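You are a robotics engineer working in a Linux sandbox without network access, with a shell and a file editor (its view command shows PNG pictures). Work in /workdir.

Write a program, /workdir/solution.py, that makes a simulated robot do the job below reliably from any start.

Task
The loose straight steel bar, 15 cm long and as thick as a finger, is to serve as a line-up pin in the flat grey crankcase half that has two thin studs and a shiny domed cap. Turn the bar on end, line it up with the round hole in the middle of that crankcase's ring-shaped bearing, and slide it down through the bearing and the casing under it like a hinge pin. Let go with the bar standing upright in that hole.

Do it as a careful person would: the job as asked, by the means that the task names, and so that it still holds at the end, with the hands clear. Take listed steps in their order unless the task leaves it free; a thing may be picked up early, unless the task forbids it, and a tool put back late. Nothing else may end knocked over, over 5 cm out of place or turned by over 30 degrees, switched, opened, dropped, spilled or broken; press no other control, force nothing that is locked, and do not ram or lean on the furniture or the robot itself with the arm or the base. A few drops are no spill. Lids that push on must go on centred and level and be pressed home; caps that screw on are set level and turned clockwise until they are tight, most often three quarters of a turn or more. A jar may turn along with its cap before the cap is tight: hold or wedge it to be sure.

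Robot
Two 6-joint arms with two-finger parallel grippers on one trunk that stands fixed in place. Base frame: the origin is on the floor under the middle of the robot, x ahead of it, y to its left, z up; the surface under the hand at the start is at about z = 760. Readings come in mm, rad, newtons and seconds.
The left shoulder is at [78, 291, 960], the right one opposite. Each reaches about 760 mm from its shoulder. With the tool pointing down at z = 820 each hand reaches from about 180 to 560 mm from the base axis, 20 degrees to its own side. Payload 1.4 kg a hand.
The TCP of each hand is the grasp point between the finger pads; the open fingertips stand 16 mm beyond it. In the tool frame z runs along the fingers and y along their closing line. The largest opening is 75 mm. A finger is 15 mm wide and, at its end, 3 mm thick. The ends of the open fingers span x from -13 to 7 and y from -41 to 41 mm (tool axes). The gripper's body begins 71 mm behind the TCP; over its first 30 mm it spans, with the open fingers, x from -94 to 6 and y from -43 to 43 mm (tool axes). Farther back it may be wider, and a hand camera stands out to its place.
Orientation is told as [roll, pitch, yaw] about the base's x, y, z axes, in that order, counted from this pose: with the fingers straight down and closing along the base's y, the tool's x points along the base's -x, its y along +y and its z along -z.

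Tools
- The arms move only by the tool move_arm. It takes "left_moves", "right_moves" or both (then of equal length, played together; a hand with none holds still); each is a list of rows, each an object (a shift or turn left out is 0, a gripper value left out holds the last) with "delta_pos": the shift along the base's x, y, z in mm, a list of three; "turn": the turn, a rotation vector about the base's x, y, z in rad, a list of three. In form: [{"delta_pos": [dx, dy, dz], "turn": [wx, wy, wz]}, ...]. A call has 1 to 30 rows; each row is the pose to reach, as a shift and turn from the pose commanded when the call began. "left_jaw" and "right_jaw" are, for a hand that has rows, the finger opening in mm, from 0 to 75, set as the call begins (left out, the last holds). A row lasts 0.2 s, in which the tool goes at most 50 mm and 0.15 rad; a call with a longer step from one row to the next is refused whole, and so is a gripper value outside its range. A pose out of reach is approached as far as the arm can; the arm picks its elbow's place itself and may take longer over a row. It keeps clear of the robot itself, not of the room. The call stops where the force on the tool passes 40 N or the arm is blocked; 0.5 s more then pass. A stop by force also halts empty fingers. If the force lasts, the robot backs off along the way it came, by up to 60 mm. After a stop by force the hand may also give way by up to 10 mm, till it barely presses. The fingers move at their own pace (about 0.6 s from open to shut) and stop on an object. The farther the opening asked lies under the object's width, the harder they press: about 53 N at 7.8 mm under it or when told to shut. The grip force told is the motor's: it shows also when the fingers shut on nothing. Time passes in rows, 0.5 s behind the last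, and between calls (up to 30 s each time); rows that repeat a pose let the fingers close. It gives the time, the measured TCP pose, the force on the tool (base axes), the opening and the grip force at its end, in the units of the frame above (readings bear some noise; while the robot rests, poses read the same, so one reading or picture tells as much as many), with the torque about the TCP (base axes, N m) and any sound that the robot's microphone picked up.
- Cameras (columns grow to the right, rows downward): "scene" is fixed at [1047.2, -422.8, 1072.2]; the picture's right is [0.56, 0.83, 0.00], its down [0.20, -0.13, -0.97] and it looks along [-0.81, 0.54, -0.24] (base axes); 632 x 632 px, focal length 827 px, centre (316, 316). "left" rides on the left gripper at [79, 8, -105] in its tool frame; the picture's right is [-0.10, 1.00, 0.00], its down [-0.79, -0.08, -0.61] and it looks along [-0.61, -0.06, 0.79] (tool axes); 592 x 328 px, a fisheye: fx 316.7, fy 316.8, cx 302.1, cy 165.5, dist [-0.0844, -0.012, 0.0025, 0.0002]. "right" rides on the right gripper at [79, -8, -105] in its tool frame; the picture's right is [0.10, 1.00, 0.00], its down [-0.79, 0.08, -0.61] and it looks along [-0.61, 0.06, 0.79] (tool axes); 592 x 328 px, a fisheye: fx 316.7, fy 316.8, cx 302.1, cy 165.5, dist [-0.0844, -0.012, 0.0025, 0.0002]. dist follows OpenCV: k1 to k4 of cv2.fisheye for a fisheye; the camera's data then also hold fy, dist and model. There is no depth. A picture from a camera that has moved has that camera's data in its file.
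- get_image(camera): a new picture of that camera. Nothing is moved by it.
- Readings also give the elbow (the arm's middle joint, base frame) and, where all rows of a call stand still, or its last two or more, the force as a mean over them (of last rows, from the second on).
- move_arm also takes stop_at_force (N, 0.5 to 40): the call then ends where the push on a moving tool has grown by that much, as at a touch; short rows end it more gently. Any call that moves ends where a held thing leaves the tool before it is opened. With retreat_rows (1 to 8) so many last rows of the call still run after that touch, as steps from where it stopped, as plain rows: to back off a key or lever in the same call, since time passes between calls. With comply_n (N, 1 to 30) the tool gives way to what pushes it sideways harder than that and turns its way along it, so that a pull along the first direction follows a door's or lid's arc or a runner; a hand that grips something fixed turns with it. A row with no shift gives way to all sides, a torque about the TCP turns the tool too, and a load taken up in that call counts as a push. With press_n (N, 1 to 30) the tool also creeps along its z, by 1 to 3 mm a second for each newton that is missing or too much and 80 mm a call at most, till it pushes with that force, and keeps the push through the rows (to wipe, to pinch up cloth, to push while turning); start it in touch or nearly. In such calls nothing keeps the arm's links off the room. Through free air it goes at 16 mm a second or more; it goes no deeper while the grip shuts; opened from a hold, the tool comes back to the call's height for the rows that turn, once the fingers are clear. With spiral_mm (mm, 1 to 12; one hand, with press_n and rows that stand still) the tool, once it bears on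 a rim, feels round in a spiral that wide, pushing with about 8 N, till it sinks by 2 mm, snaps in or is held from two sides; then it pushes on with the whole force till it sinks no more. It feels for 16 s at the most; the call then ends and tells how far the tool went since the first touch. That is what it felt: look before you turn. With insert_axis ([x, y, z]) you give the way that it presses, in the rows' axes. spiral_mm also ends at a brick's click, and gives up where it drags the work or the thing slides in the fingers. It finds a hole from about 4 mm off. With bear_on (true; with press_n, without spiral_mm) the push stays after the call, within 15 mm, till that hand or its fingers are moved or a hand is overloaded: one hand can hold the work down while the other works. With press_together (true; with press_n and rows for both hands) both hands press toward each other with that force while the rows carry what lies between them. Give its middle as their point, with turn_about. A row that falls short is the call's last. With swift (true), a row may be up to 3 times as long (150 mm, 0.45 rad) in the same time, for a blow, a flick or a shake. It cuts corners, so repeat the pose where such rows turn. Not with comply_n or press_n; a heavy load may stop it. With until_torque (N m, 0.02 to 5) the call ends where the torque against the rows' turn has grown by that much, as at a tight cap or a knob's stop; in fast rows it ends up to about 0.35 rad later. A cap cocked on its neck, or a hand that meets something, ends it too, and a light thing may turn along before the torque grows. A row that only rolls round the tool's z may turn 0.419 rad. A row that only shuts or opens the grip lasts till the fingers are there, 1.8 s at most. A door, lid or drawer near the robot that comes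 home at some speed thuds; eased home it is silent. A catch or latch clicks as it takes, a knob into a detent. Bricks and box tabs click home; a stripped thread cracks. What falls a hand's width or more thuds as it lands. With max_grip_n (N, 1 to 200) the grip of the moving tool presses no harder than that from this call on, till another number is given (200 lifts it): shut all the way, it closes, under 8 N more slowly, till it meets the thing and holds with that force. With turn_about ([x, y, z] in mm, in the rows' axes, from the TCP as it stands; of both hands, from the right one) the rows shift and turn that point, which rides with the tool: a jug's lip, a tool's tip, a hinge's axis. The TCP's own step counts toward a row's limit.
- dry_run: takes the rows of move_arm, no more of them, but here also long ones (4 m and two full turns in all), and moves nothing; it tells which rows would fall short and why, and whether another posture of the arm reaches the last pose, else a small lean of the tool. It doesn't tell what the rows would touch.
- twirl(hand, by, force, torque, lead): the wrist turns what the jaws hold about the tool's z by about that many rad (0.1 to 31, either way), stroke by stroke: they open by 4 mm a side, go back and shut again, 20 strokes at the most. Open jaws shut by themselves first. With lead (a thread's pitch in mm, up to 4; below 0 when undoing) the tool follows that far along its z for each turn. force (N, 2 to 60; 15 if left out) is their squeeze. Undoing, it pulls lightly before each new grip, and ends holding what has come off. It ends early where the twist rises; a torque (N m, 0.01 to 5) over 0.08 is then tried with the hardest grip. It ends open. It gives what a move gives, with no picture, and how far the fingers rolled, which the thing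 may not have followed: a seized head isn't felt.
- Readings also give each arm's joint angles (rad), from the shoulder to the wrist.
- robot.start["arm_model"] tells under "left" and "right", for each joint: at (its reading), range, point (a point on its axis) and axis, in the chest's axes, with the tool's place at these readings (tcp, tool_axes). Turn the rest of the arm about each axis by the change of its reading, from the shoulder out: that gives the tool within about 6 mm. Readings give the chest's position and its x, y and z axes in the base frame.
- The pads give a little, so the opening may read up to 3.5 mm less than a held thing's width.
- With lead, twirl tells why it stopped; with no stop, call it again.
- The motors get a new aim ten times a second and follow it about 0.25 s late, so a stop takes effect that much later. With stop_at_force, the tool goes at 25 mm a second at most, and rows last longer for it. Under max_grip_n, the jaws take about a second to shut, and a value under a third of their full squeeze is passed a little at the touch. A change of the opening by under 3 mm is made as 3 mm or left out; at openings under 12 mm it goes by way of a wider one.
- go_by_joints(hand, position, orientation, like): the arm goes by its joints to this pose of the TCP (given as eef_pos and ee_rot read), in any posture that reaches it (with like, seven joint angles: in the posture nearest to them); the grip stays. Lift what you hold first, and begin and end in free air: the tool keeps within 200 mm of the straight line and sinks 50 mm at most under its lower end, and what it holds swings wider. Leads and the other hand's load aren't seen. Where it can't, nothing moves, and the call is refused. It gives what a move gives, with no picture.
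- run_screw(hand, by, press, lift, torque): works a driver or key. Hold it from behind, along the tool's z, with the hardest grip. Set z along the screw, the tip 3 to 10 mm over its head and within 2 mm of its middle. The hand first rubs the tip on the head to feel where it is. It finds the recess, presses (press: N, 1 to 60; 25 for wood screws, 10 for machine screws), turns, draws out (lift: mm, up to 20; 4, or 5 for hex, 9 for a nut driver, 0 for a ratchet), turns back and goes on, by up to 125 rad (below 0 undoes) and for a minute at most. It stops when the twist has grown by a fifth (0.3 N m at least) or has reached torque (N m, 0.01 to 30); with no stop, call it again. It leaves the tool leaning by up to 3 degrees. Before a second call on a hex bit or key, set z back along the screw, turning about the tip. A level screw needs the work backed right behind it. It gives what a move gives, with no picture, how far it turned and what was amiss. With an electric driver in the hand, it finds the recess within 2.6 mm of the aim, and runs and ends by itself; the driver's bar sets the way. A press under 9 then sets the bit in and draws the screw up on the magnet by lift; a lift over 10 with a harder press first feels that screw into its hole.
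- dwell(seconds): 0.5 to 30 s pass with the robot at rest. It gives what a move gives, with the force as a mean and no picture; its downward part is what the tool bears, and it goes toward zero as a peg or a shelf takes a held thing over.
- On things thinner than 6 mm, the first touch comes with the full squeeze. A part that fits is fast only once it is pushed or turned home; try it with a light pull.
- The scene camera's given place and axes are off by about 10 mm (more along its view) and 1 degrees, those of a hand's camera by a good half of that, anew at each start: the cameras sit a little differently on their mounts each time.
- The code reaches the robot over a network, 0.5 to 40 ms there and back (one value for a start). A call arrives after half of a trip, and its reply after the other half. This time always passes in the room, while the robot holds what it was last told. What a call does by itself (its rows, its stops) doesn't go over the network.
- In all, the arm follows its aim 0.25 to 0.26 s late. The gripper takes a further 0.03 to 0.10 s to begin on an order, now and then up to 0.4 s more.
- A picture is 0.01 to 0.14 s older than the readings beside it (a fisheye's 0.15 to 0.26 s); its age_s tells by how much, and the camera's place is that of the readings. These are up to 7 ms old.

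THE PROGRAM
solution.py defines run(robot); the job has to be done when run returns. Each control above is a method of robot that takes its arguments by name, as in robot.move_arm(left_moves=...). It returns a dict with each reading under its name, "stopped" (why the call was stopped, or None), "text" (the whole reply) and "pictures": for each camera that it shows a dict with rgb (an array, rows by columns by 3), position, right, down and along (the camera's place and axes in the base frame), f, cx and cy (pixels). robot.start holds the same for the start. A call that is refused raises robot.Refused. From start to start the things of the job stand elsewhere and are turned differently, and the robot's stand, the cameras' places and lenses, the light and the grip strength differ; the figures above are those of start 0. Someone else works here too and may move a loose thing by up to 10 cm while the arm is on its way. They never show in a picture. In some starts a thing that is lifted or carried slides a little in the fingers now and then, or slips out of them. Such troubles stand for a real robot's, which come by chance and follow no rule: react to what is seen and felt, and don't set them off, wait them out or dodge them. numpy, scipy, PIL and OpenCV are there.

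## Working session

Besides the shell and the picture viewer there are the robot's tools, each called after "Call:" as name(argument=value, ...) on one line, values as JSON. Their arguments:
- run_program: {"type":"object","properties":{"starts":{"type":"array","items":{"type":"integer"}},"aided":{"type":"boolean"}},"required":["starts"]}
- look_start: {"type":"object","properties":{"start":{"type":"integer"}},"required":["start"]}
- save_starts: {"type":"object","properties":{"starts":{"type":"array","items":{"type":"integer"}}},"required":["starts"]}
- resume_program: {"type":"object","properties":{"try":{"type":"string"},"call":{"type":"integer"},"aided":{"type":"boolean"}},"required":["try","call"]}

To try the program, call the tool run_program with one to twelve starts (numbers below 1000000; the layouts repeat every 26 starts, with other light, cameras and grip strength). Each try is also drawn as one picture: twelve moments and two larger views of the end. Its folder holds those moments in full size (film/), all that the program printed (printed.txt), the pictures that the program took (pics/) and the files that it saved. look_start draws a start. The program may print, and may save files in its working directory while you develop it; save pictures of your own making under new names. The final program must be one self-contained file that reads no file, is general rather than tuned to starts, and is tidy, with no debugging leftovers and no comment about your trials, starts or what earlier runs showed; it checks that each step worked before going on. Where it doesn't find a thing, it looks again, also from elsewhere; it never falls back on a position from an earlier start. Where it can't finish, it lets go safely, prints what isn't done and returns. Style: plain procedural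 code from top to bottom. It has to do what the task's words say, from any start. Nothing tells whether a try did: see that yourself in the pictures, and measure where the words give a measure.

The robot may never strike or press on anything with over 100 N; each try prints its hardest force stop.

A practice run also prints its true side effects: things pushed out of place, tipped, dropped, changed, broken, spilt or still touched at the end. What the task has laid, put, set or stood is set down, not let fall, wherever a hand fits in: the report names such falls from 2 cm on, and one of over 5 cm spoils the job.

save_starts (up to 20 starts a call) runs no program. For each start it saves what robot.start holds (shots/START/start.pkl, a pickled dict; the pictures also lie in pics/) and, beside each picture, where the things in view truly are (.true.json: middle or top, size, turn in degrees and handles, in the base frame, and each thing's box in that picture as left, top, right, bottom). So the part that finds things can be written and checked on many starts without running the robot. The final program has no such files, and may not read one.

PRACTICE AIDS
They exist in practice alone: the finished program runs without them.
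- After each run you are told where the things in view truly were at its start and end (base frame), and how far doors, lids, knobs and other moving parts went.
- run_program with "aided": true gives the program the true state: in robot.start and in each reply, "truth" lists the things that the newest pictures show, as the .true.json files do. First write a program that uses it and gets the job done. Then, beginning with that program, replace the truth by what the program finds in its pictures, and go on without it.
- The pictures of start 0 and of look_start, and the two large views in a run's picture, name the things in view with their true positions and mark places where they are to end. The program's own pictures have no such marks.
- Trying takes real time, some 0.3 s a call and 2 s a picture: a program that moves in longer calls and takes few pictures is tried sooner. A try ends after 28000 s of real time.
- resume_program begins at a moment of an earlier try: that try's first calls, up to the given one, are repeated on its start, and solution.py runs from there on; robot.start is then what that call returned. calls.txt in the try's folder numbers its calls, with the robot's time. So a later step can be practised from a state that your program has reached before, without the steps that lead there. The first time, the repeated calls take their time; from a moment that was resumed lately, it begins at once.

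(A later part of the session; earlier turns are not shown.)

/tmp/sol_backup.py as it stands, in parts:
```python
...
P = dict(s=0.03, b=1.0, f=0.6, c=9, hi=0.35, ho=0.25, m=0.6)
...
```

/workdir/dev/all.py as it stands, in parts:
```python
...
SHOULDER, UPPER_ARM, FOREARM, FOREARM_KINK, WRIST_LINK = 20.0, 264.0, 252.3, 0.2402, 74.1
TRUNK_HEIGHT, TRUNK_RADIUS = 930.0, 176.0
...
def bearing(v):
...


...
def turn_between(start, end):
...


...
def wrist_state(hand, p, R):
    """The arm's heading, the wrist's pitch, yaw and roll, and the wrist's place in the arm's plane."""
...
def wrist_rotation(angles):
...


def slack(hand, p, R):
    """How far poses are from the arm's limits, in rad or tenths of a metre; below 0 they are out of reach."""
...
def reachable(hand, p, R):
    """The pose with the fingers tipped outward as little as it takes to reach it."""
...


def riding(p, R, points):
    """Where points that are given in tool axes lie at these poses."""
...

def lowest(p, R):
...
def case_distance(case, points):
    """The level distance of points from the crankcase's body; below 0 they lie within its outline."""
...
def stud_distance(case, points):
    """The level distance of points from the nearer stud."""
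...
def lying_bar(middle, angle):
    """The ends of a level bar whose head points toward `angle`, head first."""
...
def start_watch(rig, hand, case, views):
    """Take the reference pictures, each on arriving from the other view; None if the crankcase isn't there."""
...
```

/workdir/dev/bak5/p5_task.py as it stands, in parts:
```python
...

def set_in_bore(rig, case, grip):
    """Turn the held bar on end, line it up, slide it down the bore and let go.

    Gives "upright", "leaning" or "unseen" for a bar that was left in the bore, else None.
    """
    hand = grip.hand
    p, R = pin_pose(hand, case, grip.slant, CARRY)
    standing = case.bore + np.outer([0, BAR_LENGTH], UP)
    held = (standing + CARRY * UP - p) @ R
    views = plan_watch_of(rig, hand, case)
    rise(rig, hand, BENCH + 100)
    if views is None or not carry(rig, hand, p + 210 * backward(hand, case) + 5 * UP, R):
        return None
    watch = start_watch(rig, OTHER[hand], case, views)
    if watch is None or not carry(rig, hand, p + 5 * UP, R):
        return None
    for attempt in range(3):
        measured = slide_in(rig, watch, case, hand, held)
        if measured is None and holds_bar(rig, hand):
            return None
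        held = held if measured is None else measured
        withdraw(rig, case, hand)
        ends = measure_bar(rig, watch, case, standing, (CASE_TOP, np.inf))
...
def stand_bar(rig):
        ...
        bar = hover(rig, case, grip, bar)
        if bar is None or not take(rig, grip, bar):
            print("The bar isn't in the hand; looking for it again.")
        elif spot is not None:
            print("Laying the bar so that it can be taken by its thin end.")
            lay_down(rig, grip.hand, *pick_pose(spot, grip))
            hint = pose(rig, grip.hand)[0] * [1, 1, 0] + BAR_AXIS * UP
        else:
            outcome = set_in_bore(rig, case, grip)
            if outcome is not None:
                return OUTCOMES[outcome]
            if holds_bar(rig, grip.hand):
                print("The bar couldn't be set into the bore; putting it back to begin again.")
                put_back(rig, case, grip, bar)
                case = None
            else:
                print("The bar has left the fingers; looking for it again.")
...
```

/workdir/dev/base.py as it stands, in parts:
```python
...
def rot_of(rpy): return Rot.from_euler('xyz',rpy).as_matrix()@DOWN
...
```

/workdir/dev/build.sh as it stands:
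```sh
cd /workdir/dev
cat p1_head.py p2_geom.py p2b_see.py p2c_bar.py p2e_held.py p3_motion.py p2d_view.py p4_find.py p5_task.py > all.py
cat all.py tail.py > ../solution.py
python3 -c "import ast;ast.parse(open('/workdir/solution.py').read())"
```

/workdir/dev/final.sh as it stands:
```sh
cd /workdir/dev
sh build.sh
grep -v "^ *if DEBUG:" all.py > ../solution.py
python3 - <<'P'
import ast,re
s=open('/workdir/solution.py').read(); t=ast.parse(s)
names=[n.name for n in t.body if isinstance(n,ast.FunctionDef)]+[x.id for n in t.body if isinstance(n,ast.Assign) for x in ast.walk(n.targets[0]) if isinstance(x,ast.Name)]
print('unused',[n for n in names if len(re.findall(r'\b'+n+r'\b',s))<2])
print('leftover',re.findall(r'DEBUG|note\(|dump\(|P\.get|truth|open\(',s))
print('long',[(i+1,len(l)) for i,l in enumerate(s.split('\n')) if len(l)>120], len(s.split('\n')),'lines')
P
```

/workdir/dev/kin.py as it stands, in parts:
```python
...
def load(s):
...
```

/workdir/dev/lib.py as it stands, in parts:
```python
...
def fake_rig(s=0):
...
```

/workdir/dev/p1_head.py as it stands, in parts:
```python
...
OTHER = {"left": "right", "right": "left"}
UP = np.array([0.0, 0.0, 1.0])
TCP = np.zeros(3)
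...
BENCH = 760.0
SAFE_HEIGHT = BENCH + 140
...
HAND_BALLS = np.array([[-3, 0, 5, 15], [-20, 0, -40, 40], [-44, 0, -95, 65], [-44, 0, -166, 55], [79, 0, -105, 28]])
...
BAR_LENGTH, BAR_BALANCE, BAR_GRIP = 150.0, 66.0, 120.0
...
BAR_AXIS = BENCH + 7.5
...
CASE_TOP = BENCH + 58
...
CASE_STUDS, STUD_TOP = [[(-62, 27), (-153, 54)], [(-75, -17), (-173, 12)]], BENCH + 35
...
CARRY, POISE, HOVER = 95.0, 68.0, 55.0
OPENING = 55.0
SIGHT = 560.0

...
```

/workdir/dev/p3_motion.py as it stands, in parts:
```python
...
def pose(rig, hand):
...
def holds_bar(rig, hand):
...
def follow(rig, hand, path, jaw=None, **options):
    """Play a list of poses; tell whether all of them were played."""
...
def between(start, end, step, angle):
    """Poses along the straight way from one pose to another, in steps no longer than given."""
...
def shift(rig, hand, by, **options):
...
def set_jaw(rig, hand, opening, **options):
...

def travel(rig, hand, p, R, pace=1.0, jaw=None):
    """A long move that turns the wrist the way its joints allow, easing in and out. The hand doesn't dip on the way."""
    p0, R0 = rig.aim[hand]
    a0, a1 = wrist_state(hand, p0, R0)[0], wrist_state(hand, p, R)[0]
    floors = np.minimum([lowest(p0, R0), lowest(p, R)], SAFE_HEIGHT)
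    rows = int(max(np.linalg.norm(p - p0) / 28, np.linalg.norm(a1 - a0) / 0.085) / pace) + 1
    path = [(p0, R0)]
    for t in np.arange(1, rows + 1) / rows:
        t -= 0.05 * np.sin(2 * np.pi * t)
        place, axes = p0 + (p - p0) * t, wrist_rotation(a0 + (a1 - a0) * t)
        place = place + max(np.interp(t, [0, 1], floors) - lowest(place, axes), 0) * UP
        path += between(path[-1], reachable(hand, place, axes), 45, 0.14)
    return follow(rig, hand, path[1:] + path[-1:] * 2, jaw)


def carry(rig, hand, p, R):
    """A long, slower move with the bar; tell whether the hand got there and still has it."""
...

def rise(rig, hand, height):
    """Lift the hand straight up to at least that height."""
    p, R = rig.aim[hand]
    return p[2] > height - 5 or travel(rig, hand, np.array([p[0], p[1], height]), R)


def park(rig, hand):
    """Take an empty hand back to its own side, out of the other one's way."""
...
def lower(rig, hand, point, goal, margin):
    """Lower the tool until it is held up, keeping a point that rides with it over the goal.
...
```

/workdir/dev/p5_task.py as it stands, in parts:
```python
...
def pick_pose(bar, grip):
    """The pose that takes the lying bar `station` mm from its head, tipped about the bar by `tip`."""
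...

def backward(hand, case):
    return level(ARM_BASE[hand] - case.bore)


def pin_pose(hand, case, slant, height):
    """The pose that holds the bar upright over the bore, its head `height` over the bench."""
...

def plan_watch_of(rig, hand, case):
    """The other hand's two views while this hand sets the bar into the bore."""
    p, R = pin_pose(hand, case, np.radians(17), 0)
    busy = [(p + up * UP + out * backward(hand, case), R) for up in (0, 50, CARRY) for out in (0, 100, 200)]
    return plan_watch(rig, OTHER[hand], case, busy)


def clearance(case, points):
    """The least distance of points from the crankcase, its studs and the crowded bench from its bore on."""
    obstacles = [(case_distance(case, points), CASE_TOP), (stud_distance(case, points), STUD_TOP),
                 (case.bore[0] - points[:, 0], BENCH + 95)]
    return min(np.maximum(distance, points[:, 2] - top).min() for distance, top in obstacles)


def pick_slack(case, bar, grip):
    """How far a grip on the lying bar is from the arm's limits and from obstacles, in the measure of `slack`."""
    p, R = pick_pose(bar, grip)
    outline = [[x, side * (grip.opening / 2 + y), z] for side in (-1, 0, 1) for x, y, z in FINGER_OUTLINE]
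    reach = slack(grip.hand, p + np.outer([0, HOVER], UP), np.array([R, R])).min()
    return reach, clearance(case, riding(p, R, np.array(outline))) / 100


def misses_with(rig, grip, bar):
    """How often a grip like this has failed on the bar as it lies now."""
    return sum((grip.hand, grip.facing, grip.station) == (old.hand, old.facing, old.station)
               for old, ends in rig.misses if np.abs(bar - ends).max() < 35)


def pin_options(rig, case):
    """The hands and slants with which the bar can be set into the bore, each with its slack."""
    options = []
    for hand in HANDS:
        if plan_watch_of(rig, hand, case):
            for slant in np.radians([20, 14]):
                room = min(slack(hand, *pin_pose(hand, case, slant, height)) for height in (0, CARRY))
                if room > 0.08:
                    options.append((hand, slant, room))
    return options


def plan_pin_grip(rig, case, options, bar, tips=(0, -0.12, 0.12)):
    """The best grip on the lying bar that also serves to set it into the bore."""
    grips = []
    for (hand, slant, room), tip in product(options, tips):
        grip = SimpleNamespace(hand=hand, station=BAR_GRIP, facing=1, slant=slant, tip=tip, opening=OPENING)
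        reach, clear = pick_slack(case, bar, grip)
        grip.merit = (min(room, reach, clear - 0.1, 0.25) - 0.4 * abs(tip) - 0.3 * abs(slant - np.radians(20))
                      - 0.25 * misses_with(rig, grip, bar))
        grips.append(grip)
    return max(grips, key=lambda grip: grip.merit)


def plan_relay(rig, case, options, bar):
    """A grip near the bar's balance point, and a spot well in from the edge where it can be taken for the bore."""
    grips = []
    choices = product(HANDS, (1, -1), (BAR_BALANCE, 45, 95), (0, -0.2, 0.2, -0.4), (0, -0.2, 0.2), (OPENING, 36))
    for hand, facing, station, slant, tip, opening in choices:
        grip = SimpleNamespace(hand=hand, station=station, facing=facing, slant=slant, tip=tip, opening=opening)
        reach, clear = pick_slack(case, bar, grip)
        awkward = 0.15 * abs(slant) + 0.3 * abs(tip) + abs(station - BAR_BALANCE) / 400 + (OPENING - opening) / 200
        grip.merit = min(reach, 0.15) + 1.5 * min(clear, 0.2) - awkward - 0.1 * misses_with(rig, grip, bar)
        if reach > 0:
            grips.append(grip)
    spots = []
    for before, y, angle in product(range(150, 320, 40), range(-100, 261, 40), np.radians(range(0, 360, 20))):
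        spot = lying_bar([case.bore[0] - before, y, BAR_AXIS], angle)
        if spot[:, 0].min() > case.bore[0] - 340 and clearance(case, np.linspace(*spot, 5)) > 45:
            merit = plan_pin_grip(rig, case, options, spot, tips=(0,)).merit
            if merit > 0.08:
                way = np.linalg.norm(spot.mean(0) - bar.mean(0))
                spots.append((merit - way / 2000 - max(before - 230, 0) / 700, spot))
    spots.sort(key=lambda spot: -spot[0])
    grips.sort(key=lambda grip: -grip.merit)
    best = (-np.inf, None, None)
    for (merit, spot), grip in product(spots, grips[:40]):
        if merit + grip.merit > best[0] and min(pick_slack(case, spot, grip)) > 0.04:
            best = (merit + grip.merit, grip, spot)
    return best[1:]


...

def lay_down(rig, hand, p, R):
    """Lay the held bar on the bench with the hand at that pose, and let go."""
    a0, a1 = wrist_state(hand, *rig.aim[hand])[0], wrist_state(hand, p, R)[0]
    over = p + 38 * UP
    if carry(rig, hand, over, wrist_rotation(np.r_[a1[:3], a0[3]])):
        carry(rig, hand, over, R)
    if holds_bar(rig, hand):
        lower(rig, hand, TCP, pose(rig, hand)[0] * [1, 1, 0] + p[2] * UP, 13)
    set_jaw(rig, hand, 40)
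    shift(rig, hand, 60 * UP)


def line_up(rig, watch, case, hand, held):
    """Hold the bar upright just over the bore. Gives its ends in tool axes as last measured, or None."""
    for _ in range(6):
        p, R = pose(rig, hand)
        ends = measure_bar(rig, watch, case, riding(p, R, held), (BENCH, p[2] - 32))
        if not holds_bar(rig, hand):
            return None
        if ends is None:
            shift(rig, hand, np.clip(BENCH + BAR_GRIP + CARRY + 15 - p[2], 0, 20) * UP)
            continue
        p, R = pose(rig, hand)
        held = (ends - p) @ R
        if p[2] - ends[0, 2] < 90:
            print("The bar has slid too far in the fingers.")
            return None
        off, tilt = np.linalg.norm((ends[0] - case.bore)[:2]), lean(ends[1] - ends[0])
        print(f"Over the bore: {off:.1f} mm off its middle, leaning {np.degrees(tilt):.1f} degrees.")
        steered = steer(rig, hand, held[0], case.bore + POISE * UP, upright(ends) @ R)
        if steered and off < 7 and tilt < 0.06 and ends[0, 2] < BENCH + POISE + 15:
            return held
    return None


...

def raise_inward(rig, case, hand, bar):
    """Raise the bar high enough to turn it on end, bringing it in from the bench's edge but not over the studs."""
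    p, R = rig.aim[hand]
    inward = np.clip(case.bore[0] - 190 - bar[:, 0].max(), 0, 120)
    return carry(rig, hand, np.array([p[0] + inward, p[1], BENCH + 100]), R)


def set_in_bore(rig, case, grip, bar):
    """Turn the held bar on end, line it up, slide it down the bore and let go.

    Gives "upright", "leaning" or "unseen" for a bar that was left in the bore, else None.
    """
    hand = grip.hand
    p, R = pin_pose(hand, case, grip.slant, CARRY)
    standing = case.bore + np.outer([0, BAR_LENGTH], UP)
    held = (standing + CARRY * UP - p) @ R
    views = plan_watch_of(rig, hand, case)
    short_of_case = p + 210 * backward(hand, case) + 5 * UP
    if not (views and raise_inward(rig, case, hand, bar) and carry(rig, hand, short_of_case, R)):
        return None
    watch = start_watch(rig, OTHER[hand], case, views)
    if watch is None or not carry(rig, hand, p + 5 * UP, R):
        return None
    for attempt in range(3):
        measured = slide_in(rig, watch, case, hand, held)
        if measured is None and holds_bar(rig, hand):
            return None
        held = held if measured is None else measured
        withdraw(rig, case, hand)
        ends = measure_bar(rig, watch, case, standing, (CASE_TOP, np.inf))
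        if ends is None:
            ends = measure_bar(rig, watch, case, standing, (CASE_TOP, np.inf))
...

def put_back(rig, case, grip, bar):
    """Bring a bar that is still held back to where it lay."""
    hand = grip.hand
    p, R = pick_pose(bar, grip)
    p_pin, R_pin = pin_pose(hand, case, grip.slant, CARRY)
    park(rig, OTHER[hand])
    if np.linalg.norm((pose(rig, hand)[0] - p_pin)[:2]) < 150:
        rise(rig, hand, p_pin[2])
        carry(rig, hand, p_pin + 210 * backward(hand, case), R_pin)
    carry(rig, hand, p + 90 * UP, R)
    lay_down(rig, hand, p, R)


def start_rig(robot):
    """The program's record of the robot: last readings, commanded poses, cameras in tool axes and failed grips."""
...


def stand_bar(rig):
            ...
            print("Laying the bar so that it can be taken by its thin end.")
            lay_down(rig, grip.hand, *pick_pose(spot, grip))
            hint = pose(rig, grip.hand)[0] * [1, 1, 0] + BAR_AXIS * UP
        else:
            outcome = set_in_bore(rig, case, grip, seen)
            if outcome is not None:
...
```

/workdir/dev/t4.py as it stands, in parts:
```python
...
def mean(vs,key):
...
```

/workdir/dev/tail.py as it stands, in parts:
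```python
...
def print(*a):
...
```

```bash
cd /workdir/dev; mkdir -p bak6; cp p*.py bak6/; python3 - <<'E'
def rep(f,a,b):
    s=open(f).read(); assert s.count(a)==1,(f,a,s.count(a)); open(f,'w').write(s.replace(a,b))
def cut(f,a,b,new):
    s=open(f).read(); i=s.index(a); j=s.index(b,i); open(f,'w').write(s[:i]+new+s[j:])
cut('p3_motion.py','def travel(','def rise(','''def sweep(hand, start, end, pace):
    """Poses along a long move, with the part of the way done. It eases in and out, and suits the wrist's joints."""
    a0, a1 = wrist_state(hand, *start)[0], wrist_state(hand, *end)[0]
    rows = int(max(np.linalg.norm(end[0] - start[0]) / 28, np.linalg.norm(a1 - a0) / 0.085) / pace) + 1
    parts = np.arange(1, rows + 1) / rows
    parts -= 0.05 * np.sin(2 * np.pi * parts)
    return [(t, start[0] + (end[0] - start[0]) * t, wrist_rotation(a0 + (a1 - a0) * t)) for t in parts]


def pass_through(rig, hand, poses, jaw=None):
    path = [rig.aim[hand]]
    for place, axes in poses:
        path += between(path[-1], reachable(hand, place, axes), 45, 0.14)
    return follow(rig, hand, path[1:] + path[-1:] * 2, jaw)


def travel(rig, hand, p, R, pace=1.0, jaw=None):
    """A long move in which the hand doesn't dip on the way."""
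    floors = np.minimum([lowest(*rig.aim[hand]), lowest(p, R)], SAFE_HEIGHT)
    poses = [(place + max(np.interp(t, [0, 1], floors) - lowest(place, axes), 0) * UP, axes)
             for t, place, axes in sweep(hand, rig.aim[hand], (p, R), pace)]
    return pass_through(rig, hand, poses, jaw)


''')
cut('p5_task.py','def clearance(','def pick_slack(','''def obstacles(case, points):
    """The crankcase, its studs and the crowded bench from its bore on: how far off the points are, and their tops."""
    return [(case_distance(case, points), CASE_TOP), (stud_distance(case, points), STUD_TOP),
            (case.bore[0] - points[:, 0], BENCH + 95)]


def clearance(case, points):
    """The least distance of points from the obstacles."""
    return min(np.maximum(distance, points[:, 2] - top).min() for distance, top in obstacles(case, points))


def headroom(case, grip, p, R):
    """How high the hand and its bar are over the bench, or over a slope that rises to each obstacle."""
    balls = np.vstack([HAND_BALLS, np.c_[np.linspace(*held_ends(grip), 6), np.full(6, 20)]])
    middles, radii = riding(p, R, balls[:, :3]), balls[:, 3]
    slopes = [top - np.maximum(distance - radii - 15, 0) for distance, top in obstacles(case, middles)]
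    return np.min(middles[:, 2] - radii - np.maximum(np.max(slopes, 0), BENCH))


''')
rep('p5_task.py','''def backward(hand, case):''','''def held_ends(grip):
    """Where a grip is meant to leave the bar's ends, in tool axes."""
    bar = lying_bar(BAR_AXIS * UP, 0.0)
    p, R = pick_pose(bar, grip)
    return (bar - p) @ R


def backward(hand, case):''')
cut('p5_task.py','def misses_with(','def pin_options(','''def misses_with(rig, grip, bar):
    """How often a grip's hand has failed on the bar as it lies now; failures with other grips count half."""
    return sum(1 if (grip.facing, grip.station) == (old.facing, old.station) else 0.5
               for old, ends in rig.misses if old.hand == grip.hand and np.abs(bar - ends).max() < 35)


''')
rep('p5_task.py','''        grip.merit = (min(room, reach, clear - 0.1, 0.25) - 0.4 * abs(tip) - 0.3 * abs(slant - np.radians(20))
                      - 0.25 * misses_with(rig, grip, bar))
''','''        awkward = 0.4 * abs(tip) + 0.3 * abs(slant - np.radians(20)) + 0.25 * misses_with(rig, grip, bar)
        grip.merit = min(room, reach, clear - 0.1, 0.25) + 0.1 * np.clip(reach - 0.25, 0, 0.35) - awkward
''')
rep('p5_task.py','''        grip.merit = min(reach, 0.15) + 1.5 * min(clear, 0.2) - awkward - 0.1 * misses_with(rig, grip, bar)
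''','''        roomy = min(reach, 0.15) + 0.1 * min(reach, 0.6) + 1.5 * min(clear, 0.2)
        grip.merit = roomy - awkward - 0.1 * misses_with(rig, grip, bar)
''')
cut('p5_task.py','def lay_down(','def line_up(','''def carry(rig, case, grip, p, R):
    """Bring the hand over a place with the bar kept low, so that it can't fall far. Tell whether both got there."""
    poses = []
    for _, place, axes in sweep(grip.hand, rig.aim[grip.hand], (p, R), 0.75):
        for _ in range(2):
            place, tipped = reachable(grip.hand, place + (SKIM - headroom(case, grip, place, axes)) * UP, axes)
        poses.append((place, tipped))
    return holds_bar(rig, grip.hand) and pass_through(rig, grip.hand, poses) and holds_bar(rig, grip.hand)


def lay_down(rig, case, grip, spot):
    """Lay the held bar on the bench with its ends at that spot, and let go."""
    hand = grip.hand
    p, R = pick_pose(spot, grip)
    carry(rig, case, grip, p, R)
    if holds_bar(rig, hand):
        lower(rig, hand, TCP, pose(rig, hand)[0] * [1, 1, 0] + p[2] * UP, 13)
    set_jaw(rig, hand, 40)
    shift(rig, hand, 60 * UP)


''')
cut('p5_task.py','def raise_inward(','def set_in_bore(','')
cut('p5_task.py','def set_in_bore(','    for attempt in range(3):\n        measured','''def set_in_bore(rig, case, grip):
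    """Turn the held bar on end, line it up, slide it down the bore and let go.

    Gives "upright", "leaning" or "unseen" for a bar that was left in the bore, else None.
    """
    hand, held = grip.hand, held_ends(grip)
    p, R = pin_pose(hand, case, grip.slant, CARRY + 5)
    standing = case.bore + np.outer([0, BAR_LENGTH], UP)
    views = plan_watch_of(rig, hand, case)
    if views is None or not carry(rig, case, grip, p + STAND_OFF * backward(hand, case), R):
        return None
    watch = start_watch(rig, OTHER[hand], case, views)
    if watch is None or not (rise(rig, hand, p[2]) and holds_bar(rig, hand) and travel(rig, hand, p, R, pace=0.75)):
        return None
''')
cut('p5_task.py','def put_back(','def start_rig(','''def put_back(rig, case, grip, bar):
    """Bring a bar that is still held back to where it lay."""
    hand = grip.hand
    p, R = pin_pose(hand, case, grip.slant, CARRY + 5)
    park(rig, OTHER[hand])
    if np.linalg.norm((pose(rig, hand)[0] - p)[:2]) < 150:
        rise(rig, hand, p[2])
        travel(rig, hand, p + STAND_OFF * backward(hand, case), R, pace=0.75)
    lay_down(rig, case, grip, bar)


''')
rep('p5_task.py','lay_down(rig, grip.hand, *pick_pose(spot, grip))','lay_down(rig, case, grip, spot)')
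rep('p5_task.py','outcome = set_in_bore(rig, case, grip, seen)','outcome = set_in_bore(rig, case, grip)')
rep('p1_head.py','''OPENING = 55.0
''','''# The free space under a carried bar, and how far short of the bore it is turned on end.
SKIM, STAND_OFF = 22.0, 210.0
OPENING = 55.0
''')
E
cat > t41.py <<'E'
from lib import *
import lib
for f in ('p3_motion','p4_find','p5_task'): exec(open(f+'.py').read(),vars(lib))
lib.note=lambda *a:None
rig=fake_rig(0); rig.misses=[]; lib.holds_bar=lambda *a:True
rng=np.random.default_rng(0); out=[]
def fol(rig,hand,path,jaw=None,**k):
    out[:]=path; return True
lib.follow=fol
def check(case,g,bar,p,R,tag):
    p0,R0=lib.pick_pose(bar,g); rig.aim[g.hand]=(p0+38*UP,R0); t=time.time(); lib.carry(rig,case,g,p,R); t=time.time()-t
    hr=np.array([lib.headroom(case,g,*q) for q in out]); sl=np.array([slack(g.hand,*q) for q in out])
    com=np.array([riding(*q,lib.held_ends(g)).mean(0)[2]-760 for q in out]); head=np.array([riding(*q,lib.held_ends(g))[0,2]-760 for q in out])
    tip=np.degrees(np.linalg.norm(turn_between(out[-1][1],R)))
    bad=hr.min()<15 or sl.min()<0 or tip>1 or head.max()>80
    if bad or P.get('all'): print(tag,case.bore[:2],(bar.mean(0)-case.bore)[:2],g.hand,len(out),'hr %.0f %.0f'%(hr.min(),hr.max()),'slack %.2f'%sl.min(),'tip %.0f'%tip,'head',head[::4].round(),'%.2fs'%t)
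    return com[:len(com)//2].mean()
C=[]
for x,y in product((607,657,707),(-7,-57,-107)):
    case=SimpleNamespace(bore=np.array([x,y,760.]),yaw=0.); opt=lib.pin_options(rig,case)
    for k in range(10):
        m=case.bore+[rng.uniform(-330,-130),rng.uniform(10,380),7.5]; bar=lying_bar(m,np.float64(rng.uniform(0,6.28)))
        if lib.clearance(case,np.linspace(*bar,5))<15: continue
        g=lib.plan_pin_grip(rig,case,opt,bar)
        if g.merit<0.03:
            r,spot=lib.plan_relay(rig,case,opt,bar)
            if r is None: print('NONE',case.bore,bar); continue
            check(case,r,bar,*lib.pick_pose(spot,r),'relay'); bar=spot; g=lib.plan_pin_grip(rig,case,opt,bar)
        p,R=lib.pin_pose(g.hand,case,g.slant,100); C.append(check(case,g,bar,p+210*lib.backward(g.hand,case),R,'pin'))
print(len(C),np.mean(C))
E
python3 t41.py
```

```text
relay [607.  -7.] [-143.   311.9] left 22 hr -7 22 slack 0.30 tip 0 head [ 74. 100.  89.  68.  47.  42.] 0.02s
pin [607. -57.] [-262.8   65.6] right 30 hr 22 22 slack -0.19 tip 0 head [73. 53. 42. 42. 42. 42. 42. 42.] 0.02s
relay [657.  -7.] [-144.5  368.1] left 23 hr -6 22 slack 0.41 tip 0 head [ 74. 100.  91.  72.  51.  42.] 0.02s
relay [657.  -7.] [-157.3  373. ] left 17 hr 22 22 slack 0.57 tip 0 head [84. 66. 42. 42. 42.] 0.01s
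relay [657. -57.] [-138.2  146.7] left 23 hr -8 22 slack 0.04 tip 0 head [74. 97. 80. 51. 54. 58.] 0.02s
relay [ 657. -107.] [-153.7  199. ] left 40 hr 22 24 slack 0.00 tip 0 head [ 64.  80.  97. 111. 115. 112.  97.  77.  57.  43.] 0.04s
relay [707.  -7.] [-157.9  101.4] left 44 hr 22 27 slack 0.00 tip 0 head [77. 67. 66. 64. 57. 74. 81. 79. 64. 45. 42.] 0.04s
relay [707.  -7.] [-134.3  228.3] left 50 hr 22 27 slack 0.00 tip 0 head [ 73.  90. 108. 122. 134. 136. 127. 106.  79.  67.  56.  47.  42.] 0.04s
relay [ 707. -107.] [-131.2  299. ] left 19 hr -13 22 slack 0.07 tip 0 head [79. 98. 70. 80. 58.] 0.01s
84 63.89320682199938
```

```bash
cd /workdir/dev; cat > t42.py <<'E'
exec(open('t41.py').read().split('C=[]')[0])
def parts(hand,p,R):
    angles,o,up=wrist_state(hand,p,R); span=np.hypot(o,up)
    bend=np.arccos(np.clip((span**2-UPPER_ARM**2-FOREARM**2)/(2*UPPER_ARM*FOREARM),-1,1))
    upper=np.arctan2(o,up)-np.arctan2(FOREARM*np.sin(bend),UPPER_ARM+FOREARM*np.cos(bend)); flex=angles[1]-upper-bend-FOREARM_KINK
    balls=riding(p,R,HAND_BALLS[:,:3]); trunk=np.hypot(balls[:,0],np.maximum(balls[:,2]-TRUNK_HEIGHT,0))-HAND_BALLS[:,3]-TRUNK_RADIUS
    return np.array([(508-span)/100,(span-170)/100,trunk.min()/100,1.5-abs(flex),1.4-abs(angles[2]),2-abs(angles[3])])
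np.set_printoptions(precision=2)
for x,y in product((607,657,707),(-7,-57,-107)):
    case=SimpleNamespace(bore=np.array([x,y,760.])+np.r_[rng.normal(0,7,2),0],yaw=0.); opt=lib.pin_options(rig,case); W=[]; T=[]
    for k in range(150):
        m=case.bore+[rng.uniform(-330,-130),rng.uniform(-20,380),7.5]; bar=lying_bar(m,np.float64(rng.uniform(0,6.28)))
        if lib.clearance(case,np.linspace(*bar,5))<15: continue
        g=lib.plan_pin_grip(rig,case,opt,bar)
        if g.merit<0.03: continue
        p,R=lib.pin_pose(g.hand,case,g.slant,100); p0,R0=lib.pick_pose(bar,g); rig.aim[g.hand]=(p0+38*UP,R0); lib.carry(rig,case,g,p+210*lib.backward(g.hand,case),R)
        S=np.array([parts(g.hand,*q) for q in out]); W.append(S.min(0)); T.append(np.degrees(np.linalg.norm(turn_between(out[-1][1],R))))
        if S.min()<-0.05: i=S.min(1).argmin(); print('   ',g.hand,(m-case.bore)[:2].round(),round(np.degrees(bearing(bar[0]-bar[1]))),i,len(out),S[i])
    print(x,y,len(W),np.min(W,0),max(T))
E
python3 t42.py
```

```text
607 -7 77 [0.28 0.01 0.16 0.26 1.06 0.1 ] 1.677064562293533e-14
    right [-271.   91.] 130 31 34 [ 3.48 -0.1   0.56  0.6   1.4   2.  ]
    right [-307.   79.] -70 27 30 [ 3.48 -0.1   0.56  0.6   1.4   2.  ]
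    right [-304.  126.] 137 31 34 [ 3.48 -0.1   0.56  0.6   1.4   2.  ]
    right [-281.   98.] 151 29 32 [ 3.48 -0.1   0.56  0.6   1.4   2.  ]
    right [-256.  114.] 146 28 31 [ 3.48 -0.1   0.56  0.6   1.4   2.  ]
607 -57 84 [ 0.09 -0.1   0.13  0.18  1.04  0.07] 1.6596872791821565e-14
    right [-210.   -9.] 122 28 31 [ 3.52 -0.14  0.5   0.89  1.4   2.  ]
    right [-311.   77.] -71 29 32 [ 3.52 -0.14  0.5   0.89  1.4   2.  ]
    right [-205.   11.] -83 27 30 [ 3.52 -0.14  0.5   0.89  1.4   2.  ]
    right [-193.  127.] -32 33 36 [ 3.52 -0.14  0.5   0.89  1.4   2.  ]
    right [-254.  -15.] -62 29 32 [ 3.52 -0.14  0.5   0.89  1.4   2.  ]
    right [-303.   25.] -172 25 28 [ 3.75 -0.37  0.36  0.63  1.4   2.  ]
    right [-292.   16.] 120 29 32 [ 3.52 -0.14  0.5   0.89  1.4   2.  ]
    right [-239.   24.] 107 31 34 [ 3.52 -0.14  0.5   0.89  1.4   2.  ]
    right [-156.  120.] -24 35 38 [ 3.52 -0.14  0.5   0.89  1.4   2.  ]
    right [-276.   66.] -55 31 34 [ 3.52 -0.14  0.5   0.89  1.4   2.  ]
    right [-164.  139.] -49 30 33 [ 3.75 -0.37  0.36  0.63  1.4   2.  ]
    right [-296.  178.] 129 32 35 [ 3.75 -0.37  0.36  0.63  1.4   2.  ]
    right [-276.  128.] -55 30 33 [ 3.75 -0.37  0.36  0.63  1.4   2.  ]
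    right [-230.  112.] 125 30 33 [ 3.52 -0.14  0.5   0.89  1.4   2.  ]
    right [-222.    9.] 125 28 31 [ 3.52 -0.14  0.5   0.89  1.4   2.  ]
    right [-234.   59.] 97 33 36 [ 3.52 -0.14  0.5   0.89  1.4   2.  ]
    right [-221.  243.] 131 30 33 [ 3.52 -0.14  0.5   0.89  1.4   2.  ]
    right [-217.   -9.] 86 33 36 [ 3.52 -0.14  0.5   0.89  1.4   2.  ]
    right [-329.  187.] 134 31 34 [ 3.52 -0.14  0.5   0.89  1.4   2.  ]
    right [-300.   30.] 134 28 31 [ 3.52 -0.14  0.5   0.89  1.4   2.  ]
607 -107 76 [ 0.21 -0.37  0.17  0.15  1.04  0.14] 1.79227161496377e-14
657 -7 73 [0.22 0.31 0.28 0.25 1.04 0.11] 2.1429042882303176e-14
657 -57 76 [0.21 0.22 0.19 0.24 1.04 0.09] 1.4982554912017302e-14
    right [-286.  103.] -40 32 35 [ 3.46 -0.08  0.68  0.6   1.4   2.  ]
    right [-257.  160.] 109 34 37 [ 3.46 -0.08  0.68  0.6   1.4   2.  ]
    right [-315.  100.] 142 29 32 [ 3.46 -0.08  0.68  0.6   1.4   2.  ]
    right [-317.   -1.] -168 25 28 [ 3.46 -0.08  0.68  0.6   1.4   2.  ]
    right [-262.  -11.] -180 25 28 [ 3.46 -0.08  0.68  0.6   1.4   2.  ]
    right [-267.   83.] 142 28 31 [ 3.46 -0.08  0.68  0.6   1.4   2.  ]
    right [-242.  191.] 109 35 38 [ 3.46 -0.08  0.68  0.6   1.4   2.  ]
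657 -107 80 [ 0.18 -0.08  0.23  0.11  1.05  0.1 ] 1.803970986922704e-14
707 -7 57 [0.16 0.83 0.78 0.28 1.07 0.08] 1.1971976420428554e-14
707 -57 7 [0.33 0.66 0.3  0.41 1.04 0.26] 1.6161043658059335e-14
707 -107 15 [0.14 0.4  0.56 0.25 1.04 0.09] 1.1744845500440756e-14
```

```bash
cd /workdir/dev; python3 - <<'E'
from lib import *
d,th=kin.load(0)
m=d['arm_model']['right']
for j in (m['joints'] if isinstance(m,dict) and 'joints' in m else m): print(j if not isinstance(m,dict) or 'joints' in m else (j,m[j]))
p=np.array(d['right_eef_pos']);R=kin.rot_of(d['right_ee_rot']); a,o,u=wrist_state('right',p,R); s=np.hypot(o,u); print(s,np.arccos((s*s-UPPER_ARM**2-FOREARM**2)/(2*UPPER_ARM*FOREARM)),d['right_joint angles'])
for s in (130,150,170): print(s,np.arccos((s*s-UPPER_ARM**2-FOREARM**2)/(2*UPPER_ARM*FOREARM)))
E
```

```text
('at', [0.49777, 0.20001, 0.0, 1.50709, 1.43571, 1.56416, 0.49498])
('range', [[-2.58309, 3.01942], [-1.53589, 2.05949], [0.0, 0.0], [0.03491, 3.05433], [-1.53589, 1.53589], [0.03491, 3.10669], [-2.05949, 2.05949]])
('point', [[60.0, -300.0, -40.9], [77.6, -290.4, 0.0], [77.6, -290.4, 0.0], [123.7, -265.4, 258.7], [344.1, -145.6, 284.9], [378.7, -126.8, 210.8], [343.9, -145.5, 175.6]])
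('axis', [[0.0, 0.0, 1.0], [-0.4774, 0.8787, 0.0], [0.0, 0.0, 0.0], [-0.4774, 0.8787, 0.0], [-0.4774, 0.8787, 0.0], [-0.8787, -0.4774, 0.0014], [-0.0043, 0.0051, -1.0]])
('slides', [False, False, False, False, False, False, False])
('tcp', [299.3, -144.9, 44.8])
('tool_axes', [[-1.0, -0.0027, 0.0043], [-0.0027, 1.0, 0.0051], [-0.0043, 0.0051, -1.0]])
416.56680705790785 1.2644326525785965 [0.497, 0.201, 0.0, 1.508, 1.436, 1.564, 0.496]
130 2.6345088794531804
150 2.5537282252752287
170 2.472015339689311
```

```bash
cd /workdir/dev; python3 - <<'E'
def rep(f,a,b):
    s=open(f).read(); assert s.count(a)==1,(f,a,s.count(a)); open(f,'w').write(s.replace(a,b))
rep('p5_task.py','''def plan_watch_of(''','''def stand_off(hand, case, slant):
    """The pose at which the bar is turned on end: as far short of the bore as the arm can fold."""
    p, R = pin_pose(hand, case, slant, 2 * SKIM)
    places = p + np.outer(range(210, 150, -10), backward(hand, case))
    return places[np.argmax(np.minimum(slack(hand, places, R), 0))], R


def plan_watch_of(''')
rep('p5_task.py','carry(rig, case, grip, p + STAND_OFF * backward(hand, case), R)','carry(rig, case, grip, *stand_off(hand, case, grip.slant))')
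rep('p5_task.py','''travel(rig, hand, p + STAND_OFF * backward(hand, case), R, pace=0.75)''','''travel(rig, hand, np.r_[stand_off(hand, case, grip.slant)[0][:2], p[2]], R, pace=0.75)''')
rep('p1_head.py','''# The free space under a carried bar, and how far short of the bore it is turned on end.
SKIM, STAND_OFF = 22.0, 210.0
''','''# The free space under a carried bar.
SKIM = 22.0
''')
E
sed -i 's/p+210\*lib.backward(g.hand,case),R)/*lib.stand_off(g.hand,case,g.slant))/' t42.py; python3 t42.py; sh final.sh; sh build.sh
```

```text
607 -7 77 [0.28 0.01 0.16 0.26 1.06 0.1 ] 1.677064562293533e-14
607 -57 84 [ 0.09 -0.01  0.13  0.18  1.04  0.07] 1.8402075149910817e-14
607 -107 76 [0.21 0.03 0.17 0.15 1.04 0.14] 1.79227161496377e-14
657 -7 73 [0.22 0.31 0.28 0.25 1.04 0.11] 2.1429042882303176e-14
657 -57 76 [0.21 0.22 0.19 0.24 1.04 0.09] 1.4982554912017302e-14
657 -107 80 [0.18 0.01 0.23 0.11 1.05 0.1 ] 1.803970986922704e-14
707 -7 57 [0.16 0.83 0.78 0.28 1.07 0.08] 1.1971976420428554e-14
707 -57 7 [0.33 0.66 0.3  0.41 1.04 0.26] 1.6161043658059335e-14
707 -107 15 [0.14 0.4  0.56 0.25 1.04 0.09] 1.1744845500440756e-14
unused []
leftover []
long [] 1215 lines
```

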